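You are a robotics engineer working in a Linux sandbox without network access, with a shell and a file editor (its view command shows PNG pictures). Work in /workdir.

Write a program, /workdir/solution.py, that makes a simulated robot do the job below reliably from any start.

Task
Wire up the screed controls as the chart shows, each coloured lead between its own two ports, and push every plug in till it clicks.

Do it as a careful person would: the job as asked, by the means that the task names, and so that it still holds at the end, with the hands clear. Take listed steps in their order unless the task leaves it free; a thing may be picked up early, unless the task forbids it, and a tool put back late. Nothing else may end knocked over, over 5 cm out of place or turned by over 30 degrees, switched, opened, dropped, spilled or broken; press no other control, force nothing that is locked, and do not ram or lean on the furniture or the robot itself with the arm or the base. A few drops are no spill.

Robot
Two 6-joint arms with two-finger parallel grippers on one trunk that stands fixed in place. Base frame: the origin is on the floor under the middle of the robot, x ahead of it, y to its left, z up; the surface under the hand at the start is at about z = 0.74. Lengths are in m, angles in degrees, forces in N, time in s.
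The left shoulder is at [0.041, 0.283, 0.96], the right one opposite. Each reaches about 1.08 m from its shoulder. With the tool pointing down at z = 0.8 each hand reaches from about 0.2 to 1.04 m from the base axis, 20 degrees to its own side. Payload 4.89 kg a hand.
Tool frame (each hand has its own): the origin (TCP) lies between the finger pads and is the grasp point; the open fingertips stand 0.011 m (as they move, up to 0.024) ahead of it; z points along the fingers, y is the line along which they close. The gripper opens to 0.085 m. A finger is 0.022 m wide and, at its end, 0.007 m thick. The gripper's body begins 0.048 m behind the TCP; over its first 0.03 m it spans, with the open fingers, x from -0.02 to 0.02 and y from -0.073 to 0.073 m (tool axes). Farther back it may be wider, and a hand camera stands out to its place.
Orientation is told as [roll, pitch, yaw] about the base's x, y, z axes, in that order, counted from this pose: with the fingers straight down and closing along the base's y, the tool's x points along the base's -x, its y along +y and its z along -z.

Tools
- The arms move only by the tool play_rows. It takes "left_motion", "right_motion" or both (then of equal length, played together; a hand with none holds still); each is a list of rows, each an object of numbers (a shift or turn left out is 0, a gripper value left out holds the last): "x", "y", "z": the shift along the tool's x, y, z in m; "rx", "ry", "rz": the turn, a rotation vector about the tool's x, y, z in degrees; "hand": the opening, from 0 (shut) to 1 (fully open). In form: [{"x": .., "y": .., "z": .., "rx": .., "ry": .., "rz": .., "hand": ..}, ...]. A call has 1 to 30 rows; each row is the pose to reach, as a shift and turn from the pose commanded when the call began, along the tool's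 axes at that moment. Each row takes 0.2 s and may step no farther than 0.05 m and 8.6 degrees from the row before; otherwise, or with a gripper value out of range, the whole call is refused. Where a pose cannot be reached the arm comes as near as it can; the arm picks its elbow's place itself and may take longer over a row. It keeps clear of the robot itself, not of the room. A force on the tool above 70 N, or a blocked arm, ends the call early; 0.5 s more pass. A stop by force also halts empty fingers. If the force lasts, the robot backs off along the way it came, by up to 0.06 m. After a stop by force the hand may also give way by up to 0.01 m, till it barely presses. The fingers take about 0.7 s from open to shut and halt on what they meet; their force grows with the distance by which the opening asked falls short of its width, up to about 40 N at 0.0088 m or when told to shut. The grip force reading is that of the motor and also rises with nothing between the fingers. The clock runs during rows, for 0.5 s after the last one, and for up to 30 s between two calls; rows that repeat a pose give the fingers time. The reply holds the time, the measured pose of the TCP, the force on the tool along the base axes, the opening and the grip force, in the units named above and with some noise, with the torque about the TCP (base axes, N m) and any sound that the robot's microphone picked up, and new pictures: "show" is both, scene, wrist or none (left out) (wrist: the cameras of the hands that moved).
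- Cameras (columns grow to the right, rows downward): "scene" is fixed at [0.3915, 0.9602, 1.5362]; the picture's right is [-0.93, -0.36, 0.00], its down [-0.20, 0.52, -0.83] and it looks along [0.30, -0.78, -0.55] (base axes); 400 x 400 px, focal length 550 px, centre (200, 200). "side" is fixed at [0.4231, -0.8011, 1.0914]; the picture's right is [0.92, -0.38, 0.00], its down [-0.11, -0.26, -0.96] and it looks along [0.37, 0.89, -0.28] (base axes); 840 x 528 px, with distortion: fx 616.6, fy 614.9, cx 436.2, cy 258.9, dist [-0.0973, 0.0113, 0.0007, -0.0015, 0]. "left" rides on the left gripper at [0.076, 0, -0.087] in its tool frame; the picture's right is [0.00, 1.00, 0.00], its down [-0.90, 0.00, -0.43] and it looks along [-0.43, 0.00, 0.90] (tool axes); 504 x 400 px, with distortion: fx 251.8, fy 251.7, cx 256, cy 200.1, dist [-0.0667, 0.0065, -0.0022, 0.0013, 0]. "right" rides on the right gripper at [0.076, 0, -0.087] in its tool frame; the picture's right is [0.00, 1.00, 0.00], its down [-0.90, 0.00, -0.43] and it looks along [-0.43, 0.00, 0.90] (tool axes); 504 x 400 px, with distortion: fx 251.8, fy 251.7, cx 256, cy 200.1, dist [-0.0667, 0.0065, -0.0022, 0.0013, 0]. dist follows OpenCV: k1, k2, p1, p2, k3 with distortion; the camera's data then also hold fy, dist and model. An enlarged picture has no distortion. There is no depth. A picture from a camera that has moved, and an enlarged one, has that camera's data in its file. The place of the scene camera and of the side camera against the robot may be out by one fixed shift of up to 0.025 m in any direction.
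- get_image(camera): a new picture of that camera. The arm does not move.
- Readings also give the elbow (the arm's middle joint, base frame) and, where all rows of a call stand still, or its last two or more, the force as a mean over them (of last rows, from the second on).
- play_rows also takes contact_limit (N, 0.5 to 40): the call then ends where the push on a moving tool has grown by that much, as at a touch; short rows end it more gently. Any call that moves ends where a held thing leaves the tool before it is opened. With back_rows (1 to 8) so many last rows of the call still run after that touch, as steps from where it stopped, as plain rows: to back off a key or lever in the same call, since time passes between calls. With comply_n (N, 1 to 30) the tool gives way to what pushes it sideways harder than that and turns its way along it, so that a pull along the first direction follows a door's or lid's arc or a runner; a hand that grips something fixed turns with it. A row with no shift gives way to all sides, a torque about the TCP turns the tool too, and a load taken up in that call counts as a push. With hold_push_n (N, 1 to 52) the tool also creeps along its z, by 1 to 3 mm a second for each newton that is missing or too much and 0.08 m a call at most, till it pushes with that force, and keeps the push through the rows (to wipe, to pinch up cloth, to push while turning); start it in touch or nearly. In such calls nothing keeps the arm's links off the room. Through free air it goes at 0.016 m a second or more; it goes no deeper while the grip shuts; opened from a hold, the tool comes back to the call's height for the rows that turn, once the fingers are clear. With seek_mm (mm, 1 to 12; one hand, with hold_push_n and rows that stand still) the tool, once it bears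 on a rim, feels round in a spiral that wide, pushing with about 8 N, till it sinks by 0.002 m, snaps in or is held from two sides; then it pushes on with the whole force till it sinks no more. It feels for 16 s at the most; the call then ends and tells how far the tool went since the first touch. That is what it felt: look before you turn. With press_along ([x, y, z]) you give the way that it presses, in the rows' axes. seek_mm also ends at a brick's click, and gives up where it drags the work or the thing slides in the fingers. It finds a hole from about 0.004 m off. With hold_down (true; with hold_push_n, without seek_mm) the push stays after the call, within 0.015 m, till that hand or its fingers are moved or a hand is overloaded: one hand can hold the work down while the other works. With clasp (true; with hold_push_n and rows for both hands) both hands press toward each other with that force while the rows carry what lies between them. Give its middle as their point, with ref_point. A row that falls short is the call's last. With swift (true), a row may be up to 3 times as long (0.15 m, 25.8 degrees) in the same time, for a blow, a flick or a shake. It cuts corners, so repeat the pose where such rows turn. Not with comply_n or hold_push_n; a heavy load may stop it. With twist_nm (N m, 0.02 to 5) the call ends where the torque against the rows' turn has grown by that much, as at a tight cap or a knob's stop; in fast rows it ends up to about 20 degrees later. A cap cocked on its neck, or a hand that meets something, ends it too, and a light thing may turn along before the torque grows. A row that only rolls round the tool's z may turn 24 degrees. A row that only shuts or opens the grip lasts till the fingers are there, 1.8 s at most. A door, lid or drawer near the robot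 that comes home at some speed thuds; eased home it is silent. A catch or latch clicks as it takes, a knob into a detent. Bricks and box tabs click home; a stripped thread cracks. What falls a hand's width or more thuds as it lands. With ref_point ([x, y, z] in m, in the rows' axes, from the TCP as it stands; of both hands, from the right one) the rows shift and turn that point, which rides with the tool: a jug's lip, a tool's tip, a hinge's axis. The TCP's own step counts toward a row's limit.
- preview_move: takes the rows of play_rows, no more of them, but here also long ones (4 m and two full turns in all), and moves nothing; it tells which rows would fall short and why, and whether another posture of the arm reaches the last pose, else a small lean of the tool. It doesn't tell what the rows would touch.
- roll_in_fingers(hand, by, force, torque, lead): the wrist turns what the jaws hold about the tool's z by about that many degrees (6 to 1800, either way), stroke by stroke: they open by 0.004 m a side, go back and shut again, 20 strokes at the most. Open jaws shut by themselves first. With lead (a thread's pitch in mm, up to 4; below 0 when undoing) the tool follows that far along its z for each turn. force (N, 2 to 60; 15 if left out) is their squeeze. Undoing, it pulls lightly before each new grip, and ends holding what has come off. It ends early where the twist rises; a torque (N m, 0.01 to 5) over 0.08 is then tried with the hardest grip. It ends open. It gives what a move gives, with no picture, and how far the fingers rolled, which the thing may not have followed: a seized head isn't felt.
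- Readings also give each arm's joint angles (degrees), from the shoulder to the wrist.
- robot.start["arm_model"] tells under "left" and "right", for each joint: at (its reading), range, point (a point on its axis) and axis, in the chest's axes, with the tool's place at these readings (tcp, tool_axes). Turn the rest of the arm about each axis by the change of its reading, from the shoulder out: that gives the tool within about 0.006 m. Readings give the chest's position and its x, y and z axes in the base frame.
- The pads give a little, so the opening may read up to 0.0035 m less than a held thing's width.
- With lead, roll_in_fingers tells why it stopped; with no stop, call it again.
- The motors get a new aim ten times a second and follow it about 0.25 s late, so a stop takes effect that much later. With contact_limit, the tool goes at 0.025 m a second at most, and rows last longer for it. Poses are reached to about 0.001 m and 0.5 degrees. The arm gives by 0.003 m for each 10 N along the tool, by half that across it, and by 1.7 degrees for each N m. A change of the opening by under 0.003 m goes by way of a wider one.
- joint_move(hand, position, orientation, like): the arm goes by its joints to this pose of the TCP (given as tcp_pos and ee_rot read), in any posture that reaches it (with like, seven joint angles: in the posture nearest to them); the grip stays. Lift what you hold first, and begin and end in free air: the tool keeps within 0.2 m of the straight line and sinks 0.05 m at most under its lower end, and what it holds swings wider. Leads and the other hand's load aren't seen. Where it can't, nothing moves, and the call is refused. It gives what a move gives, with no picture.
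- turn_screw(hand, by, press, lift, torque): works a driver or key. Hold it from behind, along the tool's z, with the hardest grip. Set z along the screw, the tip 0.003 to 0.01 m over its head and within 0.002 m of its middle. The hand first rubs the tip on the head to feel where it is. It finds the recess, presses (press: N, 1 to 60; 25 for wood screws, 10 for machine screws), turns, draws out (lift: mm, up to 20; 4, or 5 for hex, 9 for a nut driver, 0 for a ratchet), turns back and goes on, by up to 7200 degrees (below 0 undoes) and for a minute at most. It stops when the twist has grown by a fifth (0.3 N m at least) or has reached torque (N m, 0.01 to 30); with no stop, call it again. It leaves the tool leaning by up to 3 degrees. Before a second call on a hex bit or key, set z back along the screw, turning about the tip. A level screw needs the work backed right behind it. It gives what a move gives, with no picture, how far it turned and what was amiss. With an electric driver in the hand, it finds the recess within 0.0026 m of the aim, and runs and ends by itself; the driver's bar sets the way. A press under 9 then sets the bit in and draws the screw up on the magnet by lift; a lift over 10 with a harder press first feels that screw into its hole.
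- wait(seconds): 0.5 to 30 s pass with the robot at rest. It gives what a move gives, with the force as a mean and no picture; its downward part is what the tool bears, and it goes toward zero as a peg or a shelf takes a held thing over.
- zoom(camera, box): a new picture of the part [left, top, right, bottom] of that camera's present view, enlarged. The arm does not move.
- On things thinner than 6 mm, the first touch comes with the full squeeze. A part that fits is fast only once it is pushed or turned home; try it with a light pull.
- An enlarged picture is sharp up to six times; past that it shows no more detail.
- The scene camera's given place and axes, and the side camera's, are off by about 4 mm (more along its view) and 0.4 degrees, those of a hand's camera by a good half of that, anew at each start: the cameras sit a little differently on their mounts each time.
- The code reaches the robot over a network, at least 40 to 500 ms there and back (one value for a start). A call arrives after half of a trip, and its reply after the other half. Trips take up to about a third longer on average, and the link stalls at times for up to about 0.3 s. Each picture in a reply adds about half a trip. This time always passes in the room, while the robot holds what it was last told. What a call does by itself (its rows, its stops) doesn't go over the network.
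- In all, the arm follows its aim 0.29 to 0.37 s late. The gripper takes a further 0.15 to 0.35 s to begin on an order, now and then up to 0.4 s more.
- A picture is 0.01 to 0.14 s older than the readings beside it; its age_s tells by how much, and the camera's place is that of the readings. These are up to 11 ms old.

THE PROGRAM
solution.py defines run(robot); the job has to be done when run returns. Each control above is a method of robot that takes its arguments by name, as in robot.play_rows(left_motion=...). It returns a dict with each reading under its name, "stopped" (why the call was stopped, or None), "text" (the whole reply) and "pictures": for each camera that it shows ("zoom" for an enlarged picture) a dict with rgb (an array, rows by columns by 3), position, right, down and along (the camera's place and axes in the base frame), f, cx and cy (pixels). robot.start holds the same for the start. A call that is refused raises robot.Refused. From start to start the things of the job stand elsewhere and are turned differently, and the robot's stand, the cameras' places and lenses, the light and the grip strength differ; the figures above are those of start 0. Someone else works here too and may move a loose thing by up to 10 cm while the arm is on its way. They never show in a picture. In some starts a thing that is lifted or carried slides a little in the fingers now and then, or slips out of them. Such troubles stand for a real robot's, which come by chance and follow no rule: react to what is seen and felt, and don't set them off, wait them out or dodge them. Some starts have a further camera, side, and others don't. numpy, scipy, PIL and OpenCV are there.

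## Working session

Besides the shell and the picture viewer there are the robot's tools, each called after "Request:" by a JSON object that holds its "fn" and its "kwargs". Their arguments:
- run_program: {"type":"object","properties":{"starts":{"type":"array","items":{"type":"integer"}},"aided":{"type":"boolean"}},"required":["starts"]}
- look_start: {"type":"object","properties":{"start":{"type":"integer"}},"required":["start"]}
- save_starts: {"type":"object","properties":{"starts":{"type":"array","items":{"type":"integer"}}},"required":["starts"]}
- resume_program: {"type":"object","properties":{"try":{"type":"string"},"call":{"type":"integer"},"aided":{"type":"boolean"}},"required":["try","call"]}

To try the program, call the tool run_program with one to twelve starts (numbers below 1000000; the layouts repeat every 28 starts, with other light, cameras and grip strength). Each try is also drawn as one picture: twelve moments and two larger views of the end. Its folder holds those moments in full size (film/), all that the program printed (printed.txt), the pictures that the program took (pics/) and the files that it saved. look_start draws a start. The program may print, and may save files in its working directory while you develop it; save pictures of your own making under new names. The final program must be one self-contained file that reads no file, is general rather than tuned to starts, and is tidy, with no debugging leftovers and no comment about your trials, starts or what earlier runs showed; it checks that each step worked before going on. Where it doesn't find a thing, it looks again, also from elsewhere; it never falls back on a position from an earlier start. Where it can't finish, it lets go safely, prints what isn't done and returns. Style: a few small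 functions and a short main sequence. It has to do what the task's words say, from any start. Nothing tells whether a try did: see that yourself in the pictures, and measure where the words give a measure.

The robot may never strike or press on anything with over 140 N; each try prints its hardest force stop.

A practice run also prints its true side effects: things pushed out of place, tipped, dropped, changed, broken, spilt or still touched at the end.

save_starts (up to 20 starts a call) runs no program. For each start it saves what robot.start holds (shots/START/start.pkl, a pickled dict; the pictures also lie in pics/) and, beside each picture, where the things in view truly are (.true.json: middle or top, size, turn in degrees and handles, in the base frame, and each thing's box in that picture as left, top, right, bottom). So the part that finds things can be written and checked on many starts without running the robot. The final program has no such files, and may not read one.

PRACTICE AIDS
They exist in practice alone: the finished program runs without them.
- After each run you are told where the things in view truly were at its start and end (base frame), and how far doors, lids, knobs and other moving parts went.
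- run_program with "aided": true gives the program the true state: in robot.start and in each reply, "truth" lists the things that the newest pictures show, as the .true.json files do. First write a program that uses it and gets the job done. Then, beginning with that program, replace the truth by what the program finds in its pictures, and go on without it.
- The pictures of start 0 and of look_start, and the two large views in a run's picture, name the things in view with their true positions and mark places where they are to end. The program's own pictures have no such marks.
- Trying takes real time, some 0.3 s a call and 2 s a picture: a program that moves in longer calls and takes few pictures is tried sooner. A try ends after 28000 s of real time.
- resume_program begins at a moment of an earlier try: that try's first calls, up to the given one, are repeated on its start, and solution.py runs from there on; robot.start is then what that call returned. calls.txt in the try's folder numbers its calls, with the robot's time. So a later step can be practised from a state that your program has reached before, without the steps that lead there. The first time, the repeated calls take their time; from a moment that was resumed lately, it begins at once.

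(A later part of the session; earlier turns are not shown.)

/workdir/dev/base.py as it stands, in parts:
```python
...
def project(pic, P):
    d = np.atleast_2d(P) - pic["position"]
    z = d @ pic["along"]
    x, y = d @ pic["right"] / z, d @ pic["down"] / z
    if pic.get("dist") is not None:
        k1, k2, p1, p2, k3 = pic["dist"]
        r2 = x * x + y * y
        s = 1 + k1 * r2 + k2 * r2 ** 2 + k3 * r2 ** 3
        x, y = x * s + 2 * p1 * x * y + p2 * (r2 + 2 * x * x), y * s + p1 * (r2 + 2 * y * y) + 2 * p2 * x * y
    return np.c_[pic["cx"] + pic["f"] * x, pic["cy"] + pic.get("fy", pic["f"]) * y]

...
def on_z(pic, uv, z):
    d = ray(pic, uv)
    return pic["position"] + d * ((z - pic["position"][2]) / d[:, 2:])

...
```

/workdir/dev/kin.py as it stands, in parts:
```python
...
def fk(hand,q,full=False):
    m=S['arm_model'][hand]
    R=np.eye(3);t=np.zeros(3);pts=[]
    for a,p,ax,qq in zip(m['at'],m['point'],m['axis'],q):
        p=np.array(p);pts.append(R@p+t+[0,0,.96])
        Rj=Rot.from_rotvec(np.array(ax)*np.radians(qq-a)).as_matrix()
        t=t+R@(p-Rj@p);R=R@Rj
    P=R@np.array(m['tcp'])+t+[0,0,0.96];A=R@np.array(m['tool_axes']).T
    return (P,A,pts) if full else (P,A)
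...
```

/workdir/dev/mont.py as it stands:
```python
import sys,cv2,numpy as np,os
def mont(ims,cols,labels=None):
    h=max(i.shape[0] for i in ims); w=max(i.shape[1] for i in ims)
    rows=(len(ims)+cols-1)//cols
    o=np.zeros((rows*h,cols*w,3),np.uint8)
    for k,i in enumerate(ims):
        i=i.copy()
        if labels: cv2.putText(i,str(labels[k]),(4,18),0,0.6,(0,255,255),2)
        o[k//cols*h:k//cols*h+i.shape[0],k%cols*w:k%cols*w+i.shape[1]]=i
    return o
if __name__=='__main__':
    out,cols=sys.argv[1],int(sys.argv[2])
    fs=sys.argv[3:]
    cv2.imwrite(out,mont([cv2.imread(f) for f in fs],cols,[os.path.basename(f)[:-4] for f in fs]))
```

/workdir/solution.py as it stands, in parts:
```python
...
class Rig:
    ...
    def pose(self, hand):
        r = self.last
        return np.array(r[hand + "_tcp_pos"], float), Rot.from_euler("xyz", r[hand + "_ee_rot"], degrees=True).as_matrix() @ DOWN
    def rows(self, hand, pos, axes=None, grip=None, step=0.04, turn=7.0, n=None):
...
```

View /workdir/dev/a.png

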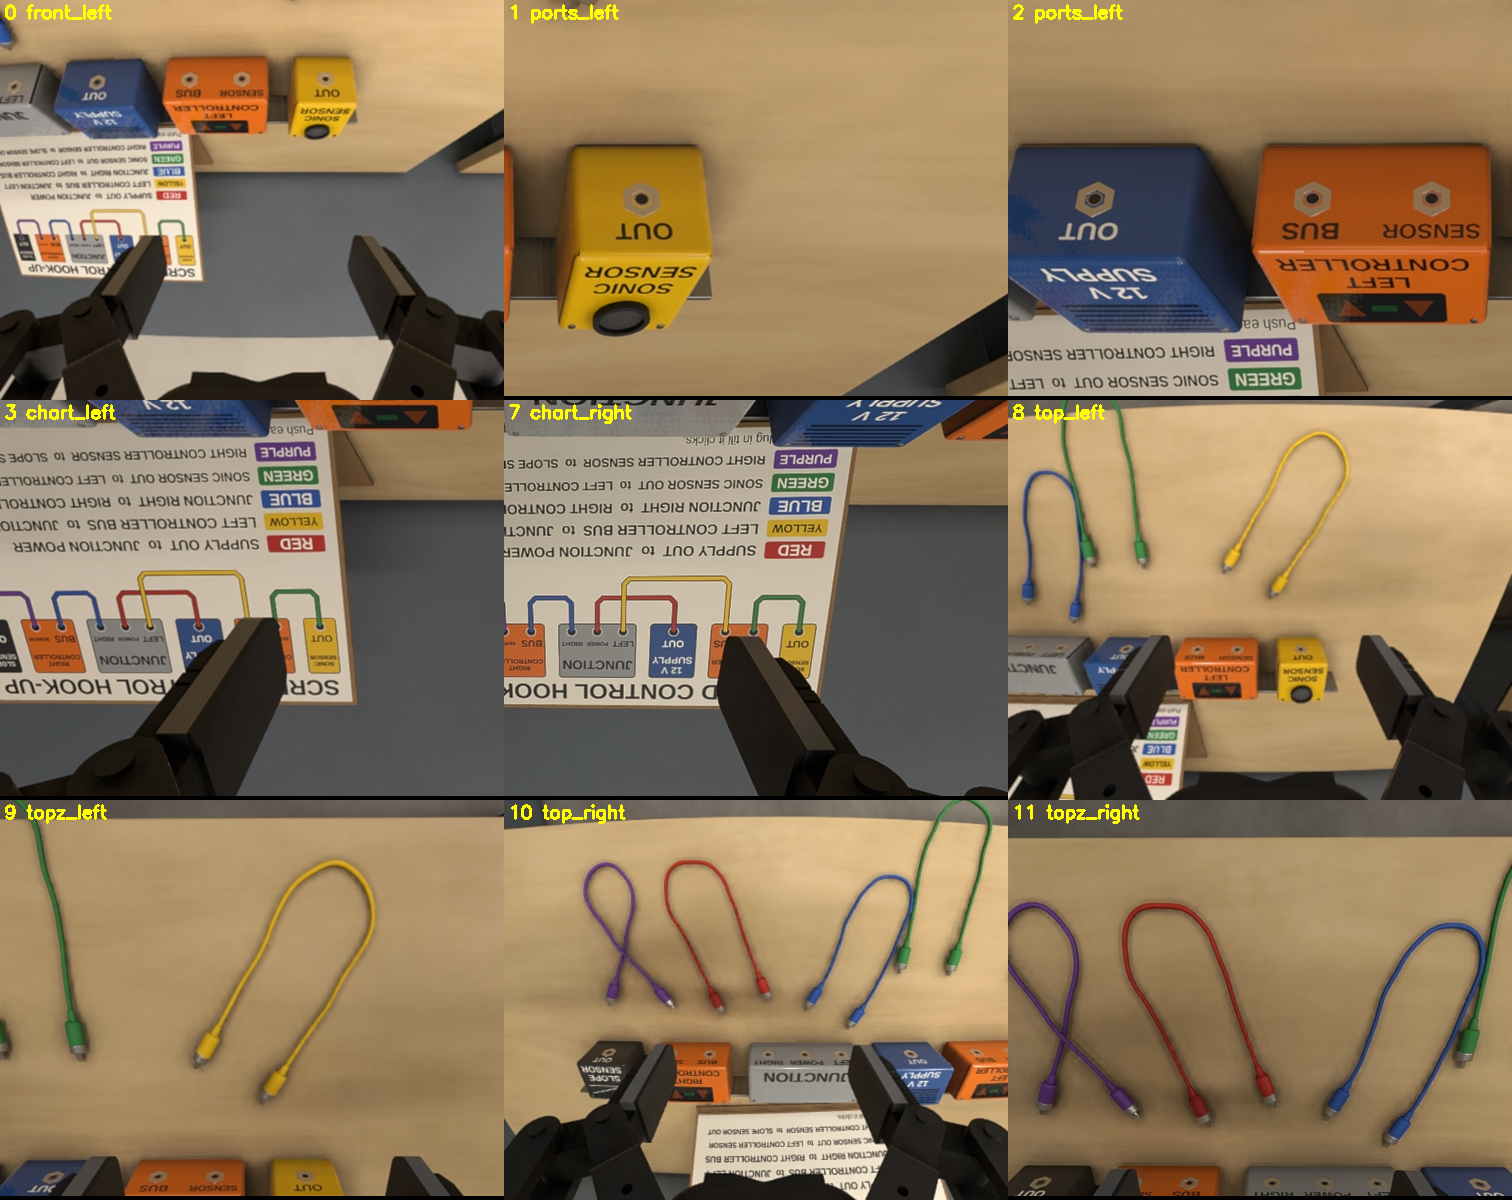

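```bash
cd /workdir; cat > dev/ports1.py <<'E'
import pickle,sys,cv2,glob
sys.path.insert(0,'/workdir/dev')
from base import *
from mont import *
from scipy import ndimage as ndi
def sample(pic,P):
    uv=project(pic,P.reshape(-1,3)).reshape(P.shape[:-1]+(2,)).astype(np.float32)
    return cv2.remap(pic['rgb'].astype(np.float32),uv[...,0]-0.0,uv[...,1]-0.0,cv2.INTER_LINEAR,borderValue=(0,0,0))
def holes(pic,x=0.89,res=0.0004):
    ys=np.arange(0.6,-0.6,-res);zs=np.arange(0.82,0.73,-res)
    P=np.stack(np.broadcast_arrays(x,ys[None],zs[:,None]),-1)
    im=sample(pic,P); g=np.log(im.max(2)+8)
    g=cv2.GaussianBlur(g,(0,0),1)
    k=int(0.008/res);r=np.hypot(*np.mgrid[-k:k+1,-k:k+1])*res
    s=cv2.erode(g,(abs(r-0.0068)<0.0003).astype(np.uint8))-cv2.dilate(g,(r<0.0017).astype(np.uint8))
    s=cv2.GaussianBlur(s,(0,0),1)
    pk=np.argwhere((s==ndi.maximum_filter(s,25))&(s>0.1))
    return im,[(on_z(pic,project(pic,P[i,j]),0.776)[0],s[i,j]) for i,j in pk]
ims=[]
for d in sorted(glob.glob('runs/007_*')):
    L=pickle.load(open(d+'/log.pkl','rb'))
    print(d,[t['centre']+[t['yaw']] for n,r in L[:1] for t in r['truth'] if 'chart' in t['name']])
    for n,r in L:
        pic=list(r['pictures'].values())[0]
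        if n.startswith(('front','ports')):
            im,H=holes(pic)
            if d[-2:] in('t1','15','22','t8'): print('  ',n,' '.join(f'({p[0]:.4f},{p[1]:.4f}|{s:.2f})' for p,s in sorted(H,key=lambda h:-h[0][1])))
            elif n.startswith('front'): print('  ',n,' '.join(f'({p[0]:.3f},{p[1]:.3f}|{s:.1f})' for p,s in sorted(H,key=lambda h:-h[0][1])))
E
python3 dev/ports1.py
```

```text
runs/007_start1 [[1.15, 0.12, 0.878, -94.0]]
   front_left (0.8885,0.4732|0.72) (0.8890,0.3789|0.76) (0.8890,0.3187|0.77) (0.8895,0.2084|0.86) (0.8895,0.0986|0.80) (0.8895,0.0419|0.89) (0.8900,-0.0148|0.85) (0.8900,-0.1048|0.69)
   ports_left (0.8895,0.3792|1.00) (0.8900,0.3192|1.04) (0.9220,0.2746|0.18)
   ports_left (0.8905,0.2088|0.99) (0.8905,0.0990|0.90) (0.8905,0.0421|1.21) (0.8905,-0.0144|0.99)
   front_right (0.8924,0.0981|0.71) (0.8924,0.0424|0.65) (0.8924,-0.0134|0.77) (0.8929,-0.1017|0.74) (0.8934,-0.1611|0.71) (0.8939,-0.2610|0.79)
   ports_right (0.8944,-0.2611|0.99)
   ports_right (0.8934,-0.0122|1.13) (0.8934,-0.1011|1.01) (0.8939,-0.1610|1.01)
runs/007_start11 [[1.139, 0.172, 0.878, -84.0]]
   front_left (0.888,0.419|0.7) (0.889,0.326|0.7) (0.889,0.267|0.7) (0.890,0.158|0.8) (0.890,0.050|0.8) (0.890,-0.006|0.8) (0.891,-0.063|0.7)
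   front_right (0.887,0.049|0.7) (0.887,-0.007|0.7) (0.887,-0.062|0.7) (0.888,-0.150|0.7) (0.888,-0.210|0.7) (0.889,-0.311|0.8)
runs/007_start14 [[1.12, 0.021, 0.878, -92.0]]
   front_left (0.890,0.473|0.6) (0.890,0.378|0.6) (0.890,0.318|0.7) (0.891,0.208|0.8) (0.891,0.099|0.8) (0.891,0.043|0.8) (0.891,-0.012|0.8) (0.891,-0.101|0.6)
   front_right (0.890,0.045|0.9) (0.890,-0.011|0.9) (0.959,-0.044|0.3) (0.890,-0.100|0.8) (0.890,-0.160|0.8) (0.890,-0.260|0.8)
runs/007_start15 [[1.128, -0.127, 0.878, -87.0]]
   front_left (0.9519,0.3340|0.15) (0.8802,0.2752|0.62) (0.8802,0.1807|0.62) (0.8802,0.1216|0.60) (0.8812,0.0118|0.67) (0.8812,-0.0966|0.58)
   ports_left (0.8806,0.2758|1.00)
   ports_left (0.8811,0.1811|1.00) (0.8811,0.1213|0.99) (0.8811,0.0122|0.91)
   front_right (0.8949,0.0158|0.79) (0.8944,-0.0953|0.80) (0.8944,-0.1523|0.76) (0.9582,-0.1577|0.24) (0.8939,-0.2093|0.77) (0.9527,-0.2137|0.25) (0.8940,-0.2996|0.68) (0.8935,-0.3598|0.65) (0.8935,-0.4604|0.76)
   ports_right (0.8944,-0.2993|1.00) (0.8939,-0.3597|0.97) (0.8939,-0.4605|0.93)
   ports_right (0.8955,0.0167|0.96) (0.8950,-0.0947|1.16) (0.8950,-0.1518|1.01) (0.9543,-0.1577|0.20) (0.8950,-0.2089|1.00) (0.9535,-0.2137|0.30)
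runs/007_start17 [[1.123, -0.028, 0.878, -89.0]]
   front_left (0.889,0.374|0.7) (0.889,0.279|0.7) (0.888,0.219|0.7) (0.888,0.109|0.8) (0.887,-0.001|0.8) (0.887,-0.056|0.7) (0.886,-0.110|0.1)
   front_right (0.893,-0.004|0.9) (0.893,-0.060|0.9) (0.893,-0.116|0.9) (0.893,-0.204|0.7) (0.893,-0.264|0.8) (0.893,-0.364|0.8)
runs/007_start20 [[1.142, 0.045, 0.878, -86.0]]
   front_left (0.885,0.374|0.7) (0.885,0.279|0.7) (0.884,0.219|0.7) (0.884,0.110|0.8) (0.883,0.003|0.7) (0.883,-0.052|0.7) (0.882,-0.107|0.6)
   front_right (0.888,-0.001|0.7) (0.888,-0.056|0.7) (0.888,-0.110|0.8) (0.888,-0.198|0.7) (0.889,-0.257|0.7) (0.889,-0.355|0.8)
runs/007_start21 [[1.133, -0.06, 0.878, -85.0]]
   front_left (0.890,0.323|0.5) (0.890,0.229|0.6) (0.890,0.170|0.6) (0.891,0.060|0.7) (0.891,-0.048|0.6) (0.891,-0.104|0.6)
   front_right (0.891,0.065|0.6) (0.890,-0.045|0.5) (0.890,-0.102|0.5) (0.890,-0.159|0.6) (0.890,-0.250|0.5) (0.890,-0.311|0.5) (0.917,-0.342|0.1) (0.891,-0.413|0.6)
runs/007_start22 [[1.141, 0.039, 0.878, -95.0]]
   front_left (0.8886,0.4756|0.47) (0.8881,0.3806|0.53) (0.8881,0.3206|0.54) (0.8881,0.2107|0.69) (0.8871,0.1024|0.63) (0.8866,0.0469|0.60) (0.8866,-0.0087|0.62) (0.8861,-0.0969|0.49)
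   ports_left (0.8885,0.3813|0.89) (0.8881,0.3210|0.94) (0.9212,0.2768|0.16)
   ports_left (0.8876,0.2111|0.93) (0.8871,0.1027|0.95) (0.8871,0.0470|0.92) (0.8867,-0.0083|0.91)
   front_right (0.8890,0.0458|0.73) (0.8890,-0.0103|0.76) (0.8890,-0.0996|0.69) (0.8895,-0.1593|0.69) (0.9459,-0.1700|0.12) (0.8900,-0.2588|0.77)
   ports_right (0.8905,-0.2585|0.98)
   ports_right (0.8895,-0.0100|1.00) (0.8900,-0.0988|1.04) (0.8900,-0.1588|1.02)
runs/007_start3 []
   front_left (0.885,0.377|0.7) (0.885,0.282|0.7) (0.885,0.222|0.7) (0.943,0.208|0.1) (0.885,0.112|0.8) (0.885,0.004|0.7) (0.885,-0.052|0.7) (0.885,-0.108|0.6)
   front_right (0.890,0.003|0.7) (0.890,-0.053|0.7) (0.890,-0.109|0.7) (0.928,-0.146|0.1) (0.890,-0.198|0.6) (0.890,-0.259|0.6) (0.890,-0.359|0.7)
runs/007_start5 [[1.136, 0.076, 0.878, -90.0]]
   front_left (0.890,0.374|0.7) (0.890,0.279|0.7) (0.890,0.219|0.7) (0.949,0.204|0.2) (0.891,0.108|0.8) (0.892,-0.002|0.8) (0.892,-0.059|0.7) (0.892,-0.116|0.6)
   front_right (0.890,0.000|0.7) (0.890,-0.056|0.7) (0.891,-0.112|0.7) (0.891,-0.201|0.7) (0.891,-0.262|0.7) (0.892,-0.363|0.8)
runs/007_start7 [[1.128, -0.058, 0.878, -88.0]]
   front_left (0.891,0.375|0.8) (0.890,0.280|0.8) (0.890,0.220|0.8) (0.890,0.110|0.9) (0.889,0.002|1.0) (0.889,-0.053|0.8) (0.889,-0.109|0.8)
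   front_right (0.884,-0.002|0.8) (0.884,-0.057|0.6) (0.884,-0.113|0.8) (0.884,-0.201|0.7) (0.884,-0.260|0.7) (0.884,-0.360|0.8)
runs/007_start8 [[1.154, 0.171, 0.878, -93.0]]
   front_left (0.8866,0.4706|0.38) (0.8871,0.3775|0.42) (0.9117,0.3759|0.10) (0.8871,0.3186|0.40) (0.8871,0.2103|0.60) (0.8871,0.1031|0.51) (0.8871,0.0482|0.45) (0.8871,-0.0068|0.50) (0.8871,-0.0941|0.37)
   ports_left (0.8876,0.3778|0.83) (0.8876,0.3188|0.84) (0.9201,0.2759|0.14)
   ports_left (0.8876,0.2106|0.84) (0.8876,0.1033|0.86) (0.8876,0.0483|0.81) (0.8876,-0.0068|0.84)
   front_right (0.8925,0.1010|0.60) (0.8925,0.0456|0.72) (0.8920,-0.0105|0.82) (0.8915,-0.1002|0.75) (0.8915,-0.1598|0.75) (0.8910,-0.2598|0.82)
   ports_right (0.8915,-0.2595|1.00)
   ports_right (0.8929,-0.0097|1.01) (0.8924,-0.0994|1.00) (0.8919,-0.1597|1.03)
```

```bash
cd /workdir; cat > dev/col.py <<'E'
import pickle,sys,cv2,glob,json
sys.path.insert(0,'/workdir/dev')
from base import *
from mont import *
import collections
S=collections.defaultdict(list)
for d in sorted(glob.glob('runs/007_*')):
    L=pickle.load(open(d+'/log.pkl','rb'))
    for n,r in L:
        if not n.startswith('topz'): continue
        pic=r['pictures']['zoom'];im=pic['rgb'].astype(float)
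        tab=np.median(im[60:340].reshape(-1,3),0)
        S['table'].append(tab)
        c=im/tab;c/=c.sum(2,keepdims=True)+1e-6
        ch=np.stack([(c[...,0]-c[...,1])/2**.5,(c[...,0]+c[...,1]-2*c[...,2])/6**.5],-1)
        sat=cv2.blur(np.hypot(ch[...,0],ch[...,1]),(7,7))
        S['floor'].append(np.median(ch[2:10].reshape(-1,2),0))
        for t in r['truth']:
            if 'plug' in t['name']:
                u,v=project(pic,t['centre'])[0].astype(int)
                if 15<u<489 and 15<v<340:
                    w=sat[v-12:v+8,u-10:u+10];i,j=np.unravel_index(w.argmax(),w.shape);i+=v-12;j+=u-10
                    S[t['name']].append(np.r_[np.median(ch[i-4:i+5,j-4:j+5].reshape(-1,2),0),np.median((im/tab)[i-4:i+5,j-4:j+5].reshape(-1,3),0)])
for k,v in S.items():
    v=np.array(v)
    if k=='table': print(k,v.min(0),v.max(0),(v/v[:,1:2]).min(0),(v/v[:,1:2]).max(0));continue
    a=np.degrees(np.arctan2(v[:,1],v[:,0]));s=np.hypot(v[:,0],v[:,1])
    print(k,len(v),'hue',np.percentile(a,[0,10,50,90,100]).round(0),'sat',np.percentile(s,[0,10,50,90,100]).round(2),np.median(v[:,2:],0).round(2))
for s in range(28):
    m=pickle.load(open(f'shots/{s}/start.pkl','rb'))['arm_model']
    if s<4 or m['left']['point'][0]!=[0.06,0.42,0.0]: print(s,m['left']['point'][0],m['right']['point'][0])
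L=dict((n,list(r['pictures'].values())[0]) for n,r in pickle.load(open('runs/004_start0/log.pkl','rb')))
p=L['topz']
xs=np.arange(0.785,0.86,0.0001);ys=np.arange(0.245,0.277,0.0001)
P=np.stack(np.broadcast_arrays(xs[None],ys[:,None],0.7475),-1)
uv=project(p,P.reshape(-1,3)).reshape(P.shape[:2]+(2,)).astype(np.float32)-0.5
o=cv2.remap(p['rgb'][...,::-1].copy(),uv[...,0],uv[...,1],cv2.INTER_CUBIC)
for k in range(0,750,50): cv2.line(o,(k,0),(k,25),(0,0,0));cv2.putText(o,str(785+k//10),(k+2,40),0,0.4,(0,0,0))
for k in range(0,320,50): cv2.line(o,(0,k),(15,k),(0,0,0))
cv2.imwrite('dev/a.png',o)
E
python3 dev/col.py
```

```text
table [116. 100.  72.] [202. 172. 136.] [1.10465116 1.         0.66972477] [1.33944954 1.         0.79069767]
floor 24 hue [-109. -108. -106. -104. -104.] sat [0.08 0.08 0.09 0.09 0.09] []
red plug 28 hue [28. 29. 30. 32. 33.] sat [0.31 0.32 0.34 0.37 0.39] [0.77 0.25 0.24]
yellow plug 22 hue [82. 83. 84. 86. 87.] sat [0.27 0.27 0.29 0.31 0.33] [0.93 0.85 0.18]
blue plug 28 hue [-104. -104. -103. -103. -103.] sat [0.35 0.36 0.37 0.38 0.39] [0.27 0.53 1.35]
green plug 24 hue [-180. -178. -176. -173.  177.] sat [0.19 0.19 0.2  0.21 0.24] [0.29 0.72 0.53]
purple plug 24 hue [-79. -79. -78. -77. -76.] sat [0.26 0.27 0.28 0.29 0.29] [0.43 0.29 0.93]
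0 [0.06, 0.42, 0.0] [0.06, -0.42, 0.0]
1 [0.06, 0.42, 0.0] [0.06, -0.42, 0.0]
2 [0.06, 0.42, 0.0] [0.06, -0.42, 0.0]
3 [0.06, 0.42, 0.0] [0.06, -0.42, 0.0]
```

View /workdir/dev/a.png

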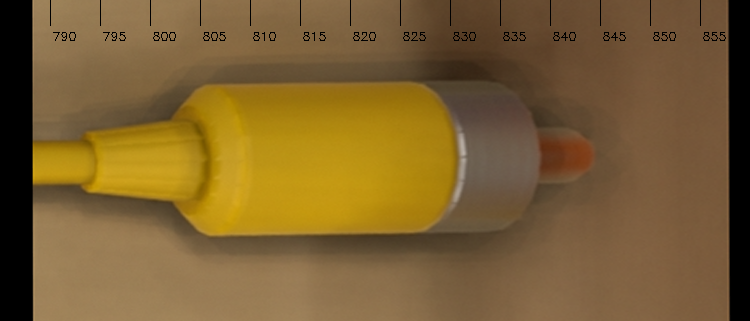

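```bash
cd /workdir; mkdir -p src; cat > src/1_head.py <<'E'
"""Wire up the screed controls as the chart shows.

The hand cameras read the chart and find the ten ports. Then, plug by plug, a hand
looks closely, picks the plug up, pushes it into its port till it clicks and tries it
with a light pull. The bench is looked over anew after every step.
"""
from collections import Counter
from dataclasses import dataclass, replace

import cv2
import numpy as np
from scipy import ndimage
from scipy.optimize import least_squares
from scipy.spatial.transform import Rotation

SIDE = {"left": 1, "right": -1}
UP = np.array([0.0, 0.0, 1.0])
FINGERS_DOWN = np.diag([-1.0, 1.0, -1.0])
FULL_OPENING = 0.085
FINGERTIP = 0.024           # ahead of the TCP, with the fingers nearly shut
FINGER_HALF_WIDTH = 0.011

# Hue (degrees) and saturation of each lead, measured against the wood of the bench.
COLOURS = {"red": (30, 0.34), "yellow": (84, 0.29), "blue": (-103, 0.37),
           "green": (-177, 0.20), "purple": (-78, 0.28)}

# Sizes of the parts. Along a plug, lengths count from its middle toward its pin.
PORT_COUNT = 10
PORT_HEIGHT = 0.036         # above the bench
CABLE_RADIUS = 0.0022
PLUG_RADIUS = 0.0075
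PLUG_TAIL, BODY_REAR, BODY_FRONT, COLLAR_FRONT, PIN_TIP = -0.025, -0.013, 0.0075, 0.015, 0.025


class Setback(Exception):
    """A step did not work; the hand lets go and the bench is looked over again."""


def unit(v):
    return v / np.linalg.norm(v, axis=-1, keepdims=True)


def frame(yaw, pitch=0.0):
    """Columns: ahead, left and up for a heading and a nose-up pitch in degrees."""
    return Rotation.from_euler("yz", [-pitch, yaw], degrees=True).as_matrix()


def grid(origin, first, firsts, second, seconds):
    """Points origin + a * first + b * second, with a down the rows and b along them."""
    return origin + firsts[:, None, None] * first + seconds[None, :, None] * second
E
cat > src/2_see.py <<'E'


# ---------------------------------------------------------------- pictures

class View:
    """A hand camera's picture, placed in the base frame with its mount's error taken out."""

    def __init__(self, picture, mount=np.zeros(6), wood=None):
        self.picture, self.wood = picture, wood
        self.rgb = np.asarray(picture["rgb"], np.float32)
        axes = np.column_stack([picture[k] for k in ("right", "down", "along")])
        self.position = picture["position"] + axes @ mount[:3]
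        self.axes = axes @ Rotation.from_rotvec(mount[3:]).as_matrix()
        self.focal = np.array([picture["f"], picture.get("fy", picture["f"])])
        self.centre = np.array([picture["cx"], picture["cy"]]) - 0.5
        self.dist = np.asarray(picture.get("dist", np.zeros(5)), float)

    def project(self, points):
        d = (np.asarray(points) - self.position) @ self.axes
        x, y = np.moveaxis(np.clip(d[..., :2] / np.maximum(d[..., 2:], 1e-3), -1.6, 1.6), -1, 0)
        k1, k2, p1, p2, k3 = self.dist
        r2 = x * x + y * y
        s = 1 + r2 * (k1 + r2 * (k2 + r2 * k3))
        bent = [x * s + 2 * p1 * x * y + p2 * (r2 + 2 * x * x), y * s + p1 * (r2 + 2 * y * y) + 2 * p2 * x * y]
        return self.centre + self.focal * np.stack(bent, -1)

    def at_height(self, points, z):
        """Where the lines of sight through the points reach the height z."""
        d = points - self.position
        return self.position + d * (z - self.position[2]) / d[..., 2:]

    def sample(self, points):
        """The colours seen at an array (rows by columns by 3) of points; black outside the picture."""
        return cv2.remap(self.rgb, self.project(points).astype(np.float32), None, cv2.INTER_LINEAR)

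    def chroma(self, points):
        """Colour as a complex number, 0 for wood and for black, and brightness, 1 for wood."""
        r, g, b = np.moveaxis(self.sample(points) / self.wood, -1, 0)
        return ((r - g) / 2 ** 0.5 + 1j * (r + g - 2 * b) / 6 ** 0.5) / 3, (r + g + b) / 3

    def cover(self, points):
        """For each colour, how fully (0 to 1) a lead of that colour fills each point."""
        chroma, light = self.chroma(points)
        chroma = chroma / np.maximum(light, 0.2)
        off = {c: abs(np.angle(chroma * np.exp(-1j * np.radians(hue)), deg=True)) for c, (hue, _) in COLOURS.items()}
        nearest = np.minimum(np.min(list(off.values()), axis=0), 20)
        return {c: np.clip((abs(chroma) / full - 0.3) / 0.4, 0, 1) * (off[c] <= nearest)
                for c, (_, full) in COLOURS.items()}


def find_holes(view, face_x, height):
    """Points on the sight lines to the ports: dark discs, each inside a lighter nut."""
    step = 0.0004
    points = grid(np.array([face_x, view.position[1], height]), UP, np.arange(-0.04, 0.04, step),
                  np.array([0, 1.0, 0]), np.arange(-0.45, 0.45, step))
    light = cv2.GaussianBlur(np.log(view.sample(points).max(-1) + 8), (0, 0), 1)
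    radius = np.hypot(*np.mgrid[-20:21, -20:21]) * step
    nut = cv2.erode(light, np.uint8(abs(radius - 0.0068) < 0.0003))
    score = cv2.GaussianBlur(nut - cv2.dilate(light, np.uint8(radius < 0.0017)), (0, 0), 1)
    holes = []
    for i, j in np.argwhere((score == ndimage.maximum_filter(score, 41)) & (score > 0.3)):
        if 20 <= i < len(light) - 20 and 20 <= j < light.shape[1] - 20:
            near = np.s_[i - 20:i + 21, j - 20:j + 21]
            dark = np.maximum(nut[i, j] - score[i, j] / 2 - light[near], 0) * (radius < 0.0034)
            holes.append(np.tensordot(dark, points[near], 2) / dark.sum())
    return holes


def read_chart(view, behind_x):
    """The lead colour at each port, left to right, from a line that cuts all ten drawn lead ends."""
    votes = Counter()
    step, names = 0.0007, list(COLOURS)
    for slope in np.linspace(-0.08, 0.08, 9):
        points = grid(np.array([behind_x, 0, 0]), UP, np.arange(0.8, 1.05, 0.002),
                      np.array([0, -1.0, slope]), np.arange(-0.6, 0.6, step))
        cover = np.stack(list(view.cover(points).values()))
        for line in np.moveaxis(cover, 1, 0):
            runs = [r for r, in ndimage.find_objects(ndimage.label(line.max(0) > 0.4)[0])]
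            ends = [names[line[:, r].sum(1).argmax()] for r in runs if 0.001 < (r.stop - r.start) * step < 0.007]
            if sorted(ends) == sorted(names * 2):
                votes[tuple(ends)] += 1
    ranked = votes.most_common(2) + [(None, 0)] * 2
    return ranked[0][0] if ranked[0][1] >= 4 + 3 * ranked[1][1] else None


# ---------------------------------------------------------------- plugs

@dataclass
class Plug:
    colour: str
    middle: np.ndarray
    yaw: float
    pitch: float = 0.0
    score: float = 0.0

    @property
    def axes(self):
        return frame(self.yaw, self.pitch)

    def point(self, along):
        return self.middle + along * self.axes[:, 0]


def plug_outline(along, across):
    """Whether points, in a plug's own axes, lie on its coloured body or its tail."""
    body = (along > BODY_REAR - 0.001) & (along < BODY_FRONT) & (abs(across) < PLUG_RADIUS)
    return body | (along < 0) & (abs(across) < np.interp(along, [PLUG_TAIL - 0.004, BODY_REAR], [CABLE_RADIUS, 0.0045]))


def plug_template(yaw, step):
    """Weights that give 1 on a plug with this heading, and little on cables or on a plug the other way round."""
    x, y = np.mgrid[-32:33, -32:33] * step
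    along, across = np.moveaxis(np.stack([x, y], -1) @ frame(yaw)[:2, :2], -1, 0)
    inside = plug_outline(along, across) & (along > -0.031)
    body = inside & (along > BODY_REAR)
    parts = [(0.4, body & (abs(across) < 0.0065) & (across > 0.002)),
             (0.4, body & (abs(across) < 0.0065) & (across < -0.002)),
             (0.2, inside & (along < -0.016)),
             (-0.35, (along > 0.010) & (along < 0.020) & (abs(across) < 0.006)),
             (-0.35, (along > -0.026) & (along < -0.017) & (abs(abs(across) - 0.008) < 0.0025)),
             (-0.35, (along > BODY_REAR) & (along < BODY_FRONT) & (abs(abs(across) - 0.011) < 0.002))]
    return np.float32(sum(weight * part / part.sum() for weight, part in parts))


SEARCH_STEP = 0.001
TEMPLATES = {yaw: plug_template(yaw, SEARCH_STEP) for yaw in range(-180, 180, 10)}


def find_plugs(colour, cover, points):
    """Plugs of one colour in a map of the bench (rows along x, columns along y), best first."""
    cover = np.float32(cover)
    solid = cv2.blur(cover, (11, 11))
    padded, plugs = np.pad(cover, 44), []
    for _ in range(5):
        i, j = np.unravel_index(solid.argmax(), solid.shape)
        if solid[i, j] < 0.55:
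            break
        scores = np.stack([cv2.matchTemplate(padded[i:i + 89, j:j + 89], t, cv2.TM_CCORR) for t in TEMPLATES.values()])
        k, di, dj = np.unravel_index(scores.argmax(), scores.shape)
        middle = points[i, j] + np.array([di - 12, dj - 12, 0]) * SEARCH_STEP
        plugs.append(Plug(colour, middle, list(TEMPLATES)[k], score=scores.max()))
        cv2.circle(solid, (int(j), int(i)), 13, 0, -1)
    return distinct([p for p in plugs if p.score > 0.5])


def distinct(plugs):
    """The plugs, best first, without repeated sightings of the same one."""
    kept = []
    for plug in sorted(plugs, key=lambda p: -p.score):
        if all(p.colour != plug.colour or np.linalg.norm(p.point(-0.003) - plug.point(-0.003)) > 0.012 for p in kept):
            kept.append(plug)
    return kept


def rim_points(plug, eye):
    """Points on the outline of a plug's coloured part as seen from eye, and the outward direction at each."""
    ahead = plug.axes[:, 0]
    side = unit(np.cross(ahead, eye - plug.middle))
    top = np.cross(side, ahead)
    behind = np.sign((plug.middle - eye) @ ahead)
    marks = [(s, PLUG_RADIUS, a, k * side) for s in np.linspace(-0.011, 0.006, 9) for a, k in ((0, 1), (180, -1))]
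    marks += [(s, r, a, k * side) for s, r in ((-0.024, 0.0031), (-0.022, 0.0033)) for a, k in ((0, 1), (180, -1))]
    marks += [(BODY_FRONT, PLUG_RADIUS, a, ahead) for a in range(45, 136, 15)]
    marks += [(BODY_REAR, PLUG_RADIUS, -behind * a, -ahead) for a in (30, 36, 42, 138, 144, 150)]
    points = [plug.point(s) + r * (np.cos(np.radians(a)) * side + np.sin(np.radians(a)) * top) for s, r, a, _ in marks]
    return np.array(points), np.array([m[3] for m in marks])


def find_edges(view, colour, points, outward, reach):
    """Where the colour falls off most steeply along each outward line, and how steeply."""
    shifts = np.arange(-reach, reach, 0.00005)
    chroma, _ = view.chroma(points[:, None] + shifts[:, None] * outward[:, None])
    amount = (chroma * np.exp(-1j * np.radians(COLOURS[colour][0]))).real
    fall = -ndimage.gaussian_filter1d(amount, 4, axis=1, order=1, mode="nearest")
    return points + shifts[fall.argmax(1), None] * outward, fall.max(1)


def fit_plug(view, guess, slack):
    """Refine a plug's pose on its outline. slack: how far x, y, z (m), yaw and pitch may be from the guess."""
    def posed(q):
        return replace(guess, middle=guess.middle + q[:3] * slack[:3],
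                       yaw=guess.yaw + q[3] * slack[3], pitch=guess.pitch + q[4] * slack[4])

    def misses(q):
        plug = posed(q)
        off = view.project(plug.middle + local @ plug.axes.T) - seen
        return np.r_[(off * normals).sum(1) * scale, q]

    q = np.zeros(5)
    for reach in (0.004, 0.003, 0.002, 0.0012):
        plug = posed(q)
        points, outward = rim_points(plug, view.position)
        edges, strength = find_edges(view, plug.colour, points, outward, reach)
        local, seen = (points - plug.middle) @ plug.axes, view.project(edges)
        normals = unit(view.project(edges + 0.001 * outward) - seen)
        scale = np.linalg.norm(plug.middle - view.position) / view.focal[0] / (0.15 * reach)
        q = least_squares(misses, q, loss="cauchy").x
    fitting = (abs(misses(q)[:-5]) < 3) & (strength > 0.0015)
    return replace(posed(q), score=fitting.mean())
E
cat > dev/t1.py <<'E'
import sys,pickle,glob,time
sys.path.insert(0,'/workdir/dev')
exec(open('src/1_head.py').read()+open('src/2_see.py').read())
X=np.array([1.,0,0]);Y=np.array([0,1.,0])
for d in sorted(glob.glob('runs/007_*')):
    L=pickle.load(open(d+'/log.pkl','rb'))
    D={n:r for n,r in L}
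    out=[]
    for h in SIDE:
        v=View(D['top_'+h]['pictures'][h]);P=grid(np.array([0,0,0.7475]),X,np.arange(0.56,0.885,0.001),Y,np.arange(-0.15,0.62,0.001)[::SIDE[h]]*SIDE[h])
        wood=np.median(v.sample(P[80:,150:-200] if h=='left' else P[80:,200:-150]).reshape(-1,3),0)
        cv=View(D['chart_'+h]['pictures']['zoom'],wood=wood)
        t=time.time();c=read_chart(cv,1.14);out.append(''.join(x[0] for x in c) if c else None)
        for nm in('top_','topz_'):
            r=D[nm+h];v=View(list(r['pictures'].values())[0],wood=wood)
            cov=v.cover(P);s=''
            T=[t for t in r['truth'] if 'plug' in t['name']]
            for c in COLOURS:
                F=find_plugs(c,cov[c],P)
                for p in F:
                    e=min([(np.linalg.norm(p.middle-t['centre']),(p.yaw-t['yaw']-90+90)%180-90) for t in T if t['name'].startswith(c)]+[(9,0)])
                    s+=f" {c[0]}{p.score:.2f}"+(f"/{e[0]*1e3:.0f}/{e[1]:.0f}" if e[0]>0.007 or abs(e[1])>10 else '')+('FLIP' if abs(p.yaw)>60 else '')
                for t in T:
                    u,w=v.project(t['centre'])
                    if t['name'].startswith(c) and 25<u<480 and t['centre'][1]*SIDE[h]>-0.05 and not any(np.linalg.norm(p.middle-t['centre'])<0.012 for p in F): s+=f" MISS{c[0]}"
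            out.append('\n   '+nm+h[0]+s)
    print(d,*out)
E
time python3 dev/t1.py
```

```text
runs/007_start1 None 
   top_l r0.97 r0.94 y0.98 y0.97 b0.97 b0.95 g0.96 g0.96 p0.92 p0.53/165/20FLIP 
   topz_l r0.97 r0.97 y0.98 y0.55/7/-9 y0.51/18/-19FLIP b0.98 b0.96 g0.99 g0.97 None 
   top_r r0.94 r0.89 b0.95 b0.93 p0.96 p0.96 
   topz_r r0.93 p0.98 p0.97
runs/007_start11 None 
   top_l r0.86 y0.93 y0.91 b0.97 b0.97 g0.93 g0.92 
   topz_l y0.98 y0.97 b0.99 b0.98 g0.96 g0.95 None 
   top_r r0.90 r0.90 b0.95 b0.92 p0.97 p0.97 
   topz_r r0.95 r0.94 p0.98 p0.97
runs/007_start14 ggyryrbbpp 
   top_l r0.92 r0.89 y0.93 y0.92 b0.97 b0.96 g0.93 g0.93 
   topz_l r0.95 y0.96 y0.95 b0.98 b0.97 g0.97 g0.96 ggyryrbbpp 
   top_r r0.97 r0.95 b0.96 b0.96 p0.94 p0.94 
   topz_r r0.97 r0.96 b0.97 p0.95 p0.95
runs/007_start15 None 
   top_l y0.96 y0.96 b0.92 b0.86 g0.97 g0.96 
   topz_l y0.99 y0.99 g0.99 None 
   top_r r0.95 r0.93 b0.95 b0.94/7/6 g0.96 g0.95 p0.98 p0.97 p0.59/72/17FLIP 
   topz_r r0.99 r0.98 b0.97 b0.96 g0.96 p0.98 p0.97 p0.58/72/17FLIP
runs/007_start17 ggyryrbbpp 
   top_l r0.79/7/-2 y0.96 y0.96 b0.97 b0.94 g0.96 g0.93 
   topz_l y0.98 y0.98 b0.98 g0.99 g0.96 ggyryrbbpp 
   top_r r0.97 r0.96 b0.97 b0.96/7/-2 g0.95/7/-2 p0.94 p0.94 
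   topz_r r0.99 r0.98 b0.98 b0.97/7/-2 p0.95 p0.95
runs/007_start20 ggyryrbbpp 
   top_l r0.94 y0.95 y0.95 b0.97 b0.96 g0.95 g0.90 
   topz_l y0.97 y0.96 b0.98 g0.98 g0.93 ggyryrbbpp 
   top_r r0.94 r0.94 b0.97 b0.94 g0.96 p0.97 p0.96 
   topz_r r0.98 r0.98 b0.98 b0.77/1/16 p0.98 p0.97
runs/007_start21 ggyryrbbpp 
   top_l r0.62 y0.94 y0.93 b0.96 b0.95 g0.95 g0.92 
   topz_l y0.97 y0.96 b0.97 g0.98 g0.96 None 
   top_r r0.85 r0.81 b0.94 b0.93 g0.94 g0.93/7/6 p0.94 p0.92 
   topz_r r0.94 r0.94 b0.97 b0.96 p0.95 p0.92
runs/007_start22 None 
   top_l r0.94 r0.92 y0.92 y0.91 b0.97 b0.95 g0.89 g0.89 
   topz_l r0.95 y0.96 y0.80 b0.98 b0.98 g0.95 g0.94 None 
   top_r r0.95 r0.94 b0.90 b0.71 p0.97 p0.97 
   topz_r r0.98 r0.95 p0.99 p0.99
runs/007_start3 ggyryrbbpp 
   top_l r0.87 r0.83 y0.94 y0.93 b0.97 b0.96 g0.94 g0.93 
   topz_l r0.58/1/-26 y0.97 y0.97 b0.98 b0.93 g0.98 g0.96 None 
   top_r r0.93 r0.92 b0.95 b0.94 g0.97 p0.91 p0.90 
   topz_r r0.97 r0.96 b0.96 p0.95 p0.94
runs/007_start5 None 
   top_l r0.90 y0.97 y0.96 b0.98 b0.97 g0.96 g0.94 
   topz_l y0.99 y0.99 b0.98 b0.93 g0.98 g0.98 None 
   top_r r0.95 r0.92 y0.60/6/-12 b0.96 b0.95 g0.93 p0.95 p0.93 
   topz_r r0.99 r0.98 b0.98 p0.96 p0.94
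runs/007_start7 ggyryrbbpp 
   top_l r0.88 r0.86 y0.95 y0.95 b0.98 b0.93 g0.92 g0.91 
   topz_l r0.75 y0.97 y0.97 b0.99 b0.94 g0.93 g0.93 ggyryrbbpp 
   top_r r0.91 r0.90 b0.95 b0.95 g0.65/1/35 p0.98 p0.98 
   topz_r r0.95 r0.94 b0.96 b0.94 p0.99 p0.99
runs/007_start8 None 
   top_l r0.92 r0.92 y0.92 y0.92 b0.96 b0.90 g0.90 g0.88 p0.92 p0.50/189/-79FLIP 
   topz_l r0.98 y0.98 y0.95 b0.99 g0.97 g0.95 None 
   top_r r0.96 r0.94 b0.97 b0.96 g0.96 p0.97 p0.97 
   topz_r r0.97 r0.96 b0.98 p0.99 p0.98
real	0m25.073s
user	0m23.525s
sys	0m0.820s
```

```bash
cd /workdir; cat > src/3_rig.py <<'E'


# ---------------------------------------------------------------- the robot

@dataclass
class Pose:
    position: np.ndarray
    axes: np.ndarray

    def shifted(self, by):
        return Pose(self.position + by, self.axes)

    def at_height(self, z):
        return self.shifted(UP * (z - self.position[2]))

    def step_to(self, other):
        """Shift (m) and turn (degrees) to the other pose, in this one's axes."""
        turn = Rotation.from_matrix(self.axes.T @ other.axes).as_rotvec(degrees=True)
        return np.r_[self.axes.T @ (other.position - self.position), turn]

    def after(self, step):
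        turn = Rotation.from_rotvec(step[3:], degrees=True).as_matrix()
        return Pose(self.position + self.axes @ step[:3], self.axes @ turn)


def tool_pose(position, yaw=0.0, lean=0.0):
    """Fingers down, leaning forward by lean, with the camera on the side opposite to the heading."""
    return Pose(np.array(position, float), frame(yaw, lean) @ FINGERS_DOWN)


def trace(pose, waypoints, stride):
    """Poses, one for each row, along straight lines through the waypoints."""
    poses = []
    for target in waypoints:
        step = pose.step_to(target)
        count = int(max(1, np.ceil(np.linalg.norm(step[:3]) / stride), np.ceil(np.linalg.norm(step[3:]) / 8)))
        poses += [pose.after(step * k / count) for k in range(1, count + 1)]
        pose = target
    return poses


class Rig:
    """The robot, with its commanded poses, its last readings and what is known of its cameras."""

    def __init__(self, robot):
        self.robot, self.reading, self.sounds = robot, robot.start, []
        self.aim = {hand: self.pose(hand) for hand in SIDE}
        self.mount = {hand: np.zeros(6) for hand in SIDE}
        self.wood = {hand: None for hand in SIDE}

    def pose(self, hand):
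        turn = Rotation.from_euler("xyz", self.reading[hand + "_ee_rot"], degrees=True).as_matrix()
        return Pose(np.array(self.reading[hand + "_tcp_pos"], float), turn @ FINGERS_DOWN)

    def play(self, rows, **options):
        """Play each hand's rows; tells whether they ran to their end."""
        self.reading = self.robot.play_rows(**{hand + "_motion": r for hand, r in rows.items()}, **options)
        self.sounds += re.findall(r"\w+", " ".join(re.findall(r"heard:(.*)", self.reading["text"])))
        if self.reading["stopped"]:
            self.aim.update({hand: self.pose(hand) for hand in rows})
        return not self.reading["stopped"]

    def move(self, paths, stride=0.045, opening=None, **options):
        """Take each hand through its waypoints, all at once; tells whether nothing stopped them."""
        poses = {hand: trace(self.aim[hand], path, stride) for hand, path in paths.items()}
        count = max(map(len, poses.values())) + 1
        grip = {} if opening is None else {"hand": opening / FULL_OPENING}
        for first in range(0, count, 30):
            rows = {}
            for hand, path in poses.items():
                part = [path[min(k, len(path) - 1)] for k in range(first, min(first + 30, count))]
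                steps = [self.aim[hand].step_to(pose).tolist() for pose in part]
                rows[hand] = [dict(zip(("x", "y", "z", "rx", "ry", "rz"), step), **grip) for step in steps]
                self.aim[hand] = part[-1]
            if not self.play(rows, **options):
                return False
        return True

    def settle(self, hand, target, within=0.0008):
        """Go to a pose in free air, and take out what the arm misses it by."""
        self.move({hand: [target]})
        for _ in range(2):
            miss = self.pose(hand).step_to(target)
            if np.linalg.norm(miss[:3]) < within and np.linalg.norm(miss[3:]) < 1:
                break
            self.aim[hand] = self.pose(hand)
            self.move({hand: [target]})

    def grip(self, hand, opening):
        """Set the opening, and give the width that the fingers come to."""
        self.play({hand: [{"hand": opening / FULL_OPENING}] * 2})
        return self.reading[hand + "_width"]

    def reaches(self, hand, pose):
        """Whether the arm gets there with its elbow still a little bent and its wrist within range."""
        base = np.array(self.robot.start["arm_model"][hand]["point"][0]) + self.reading["chest position"]
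        x, y, z = pose.position - 0.242 * pose.axes[:, 2] - base
        stretch = np.hypot(np.sqrt(max(x * x + y * y - 0.134 ** 2, 0)) - 0.1, z)
        heading = np.degrees(np.arctan2(-pose.axes[1, 0], -pose.axes[0, 0]))
        bearing = np.degrees(np.arctan2(y, x) + SIDE[hand] * np.arcsin(0.134 / max(np.hypot(x, y), 0.134)))
        return stretch < 0.805 and abs(heading - bearing) < 165

    def look(self, hand):
        picture = self.robot.get_image(camera=hand)["pictures"][hand]
        return View(picture, self.mount[hand], self.wood[hand])

    def zoom(self, hand, points):
        """An enlarged picture that takes in the points."""
        pixels = self.lens(hand).project(points)
        size = self.lens(hand).rgb.shape[1::-1]
        low = np.clip(pixels.min(0), 0, np.subtract(size, 40))
        high = np.clip(pixels.max(0), low + 40, size)
        picture = self.robot.zoom(camera=hand, box=[int(v) for v in np.r_[low, high]])["pictures"]["zoom"]
        return View(picture, self.mount[hand], self.wood[hand])

    def lens(self, hand):
        """The hand's first picture, moved to where the camera is now; good for aiming a zoom."""
        first = self.robot.start["pictures"][hand]
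        then, now = tool_pose(self.robot.start[hand + "_tcp_pos"]), self.pose(hand)
        then.axes = Rotation.from_euler("xyz", self.robot.start[hand + "_ee_rot"], degrees=True).as_matrix() @ then.axes
        turn = now.axes @ then.axes.T
        moved = {k: turn @ first[k] for k in ("right", "down", "along")}
        return View({**first, **moved, "position": now.position + turn @ (first["position"] - then.position)},
                    self.mount[hand])


def box_around(centre, half):
    return centre + np.array([[a, b, c] for a in (-1, 1) for b in (-1, 1) for c in (-1, 1)]) * half
E
sed -i 's/^from collections import Counter/import re\nfrom collections import Counter/' src/1_head.py
cat > dev/shim.py <<'E'


# ======== dev shim
_run = run
def run(robot):
    import pickle, traceback
    log = []
    class Proxy:
        start = robot.start
        Refused = robot.Refused
        def __getattr__(self, name):
            def call(**kw):
                r = getattr(robot, name)(**kw)
                import inspect
                who = [f.function for f in inspect.stack(0)[1:6]]
                log.append((name, kw, {k: (v if k != "pictures" else {c: {a: b for a, b in p.items() if a != "rgb"} for c, p in v.items()}) for k, v in r.items()}, who))
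                DEV["truth"] = r.get("truth") or DEV.get("truth")
                DEV["n"] = len(log)
                return r
            return call
    try:
        _run(Proxy())
    finally:
        pickle.dump((log, DEV), open("calls.pkl", "wb"))
E
cat > dev/shimhead.py <<'E'
DEV = {}
E
cat > dev/x_collect.py <<'E'

def _t(name):
    return [t for t in DEV["truth"] if name in t["name"]]

def run(robot):
    rig = Rig(robot)
    for x, y, z, yaw, lean in [(0.76, 0.2, 1.0, 0, 55), (0.80, 0.28, 0.89, -35, 15), (0.80, 0.10, 0.87, 30, 15), (0.76, 0.22, 1.02, 0, 0)]:
        rig.move({h: [tool_pose([x, s * y, z], s * yaw, lean)] for h, s in SIDE.items()} if y > 0.15 else {"left": [tool_pose([x, y+0.1, z], yaw, lean)], "right": [tool_pose([x, -y-0.1, z], -yaw, lean)]}, opening=0.085)
        T = []
        for h in SIDE:
            rig.look(h)
            T += _t("plug")
    print(rig.reading["text"])
    for h, s in SIDE.items():
        o = "left" if h == "right" else "right"
        seen = []
        for t in sorted(T, key=lambda t: -s * t["centre"][1]):
            if t["centre"] in seen or len(seen) >= 3: continue
            seen.append(t["centre"])
            yaw = (t["yaw"] + 180) % 180 - 90
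            c = np.array(t["centre"])
            rig.move({h: [tool_pose(c + [0, 0, 0.075], yaw, 0)], o: [tool_pose([0.65, -s * 0.4, 1.02])]}, opening=0.05)
            rig.zoom(h, box_around(c, [0.04, 0.04, 0]))
            if len(seen) == 1:
                g = tool_pose(c + frame(yaw)[:, 0] * -0.003 + [0, 0, 0.0185], yaw, 0)
                rig.move({h: [g]}, opening=0.028, contact_limit=4)
                print(rig.grip(h, 0))
                rig.zoom(h, box_around(c, [0.026, 0.02, 0.004]))
                rig.move({h: [g.shifted(UP * 0.04)]})
                rig.zoom(h, box_around(c + UP * 0.04, [0.026, 0.02, 0.004]))
                rig.move({h: [g.shifted(UP * 0.001)]})
                rig.grip(h, 0.028)
                rig.move({h: [g.shifted(UP * 0.06)]})
        rig.move({h: [tool_pose([0.76, s * 0.22, 1.02])]})
    rig.move({"left": [tool_pose([0.7, 0.12, 0.93], 90, 0)], "right": [tool_pose([0.7, -0.12, 0.96], 90, 62)]}, opening=0.028)
    rig.zoom("right", box_around(np.array([0.7, 0.12, 0.96]), [0.07, 0.01, 0.07]))
    rig.move({"left": [tool_pose([0.7, 0.12, 0.93], 0, 0)]}, opening=0.028)
    rig.zoom("right", box_around(np.array([0.7, 0.12, 0.96]), [0.07, 0.01, 0.07]))
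E
cat src/1_head.py dev/shimhead.py src/2_see.py src/3_rig.py dev/x_collect.py dev/shim.py > solution.py; python3 -c "import solution"
```

```text
(no output)
```

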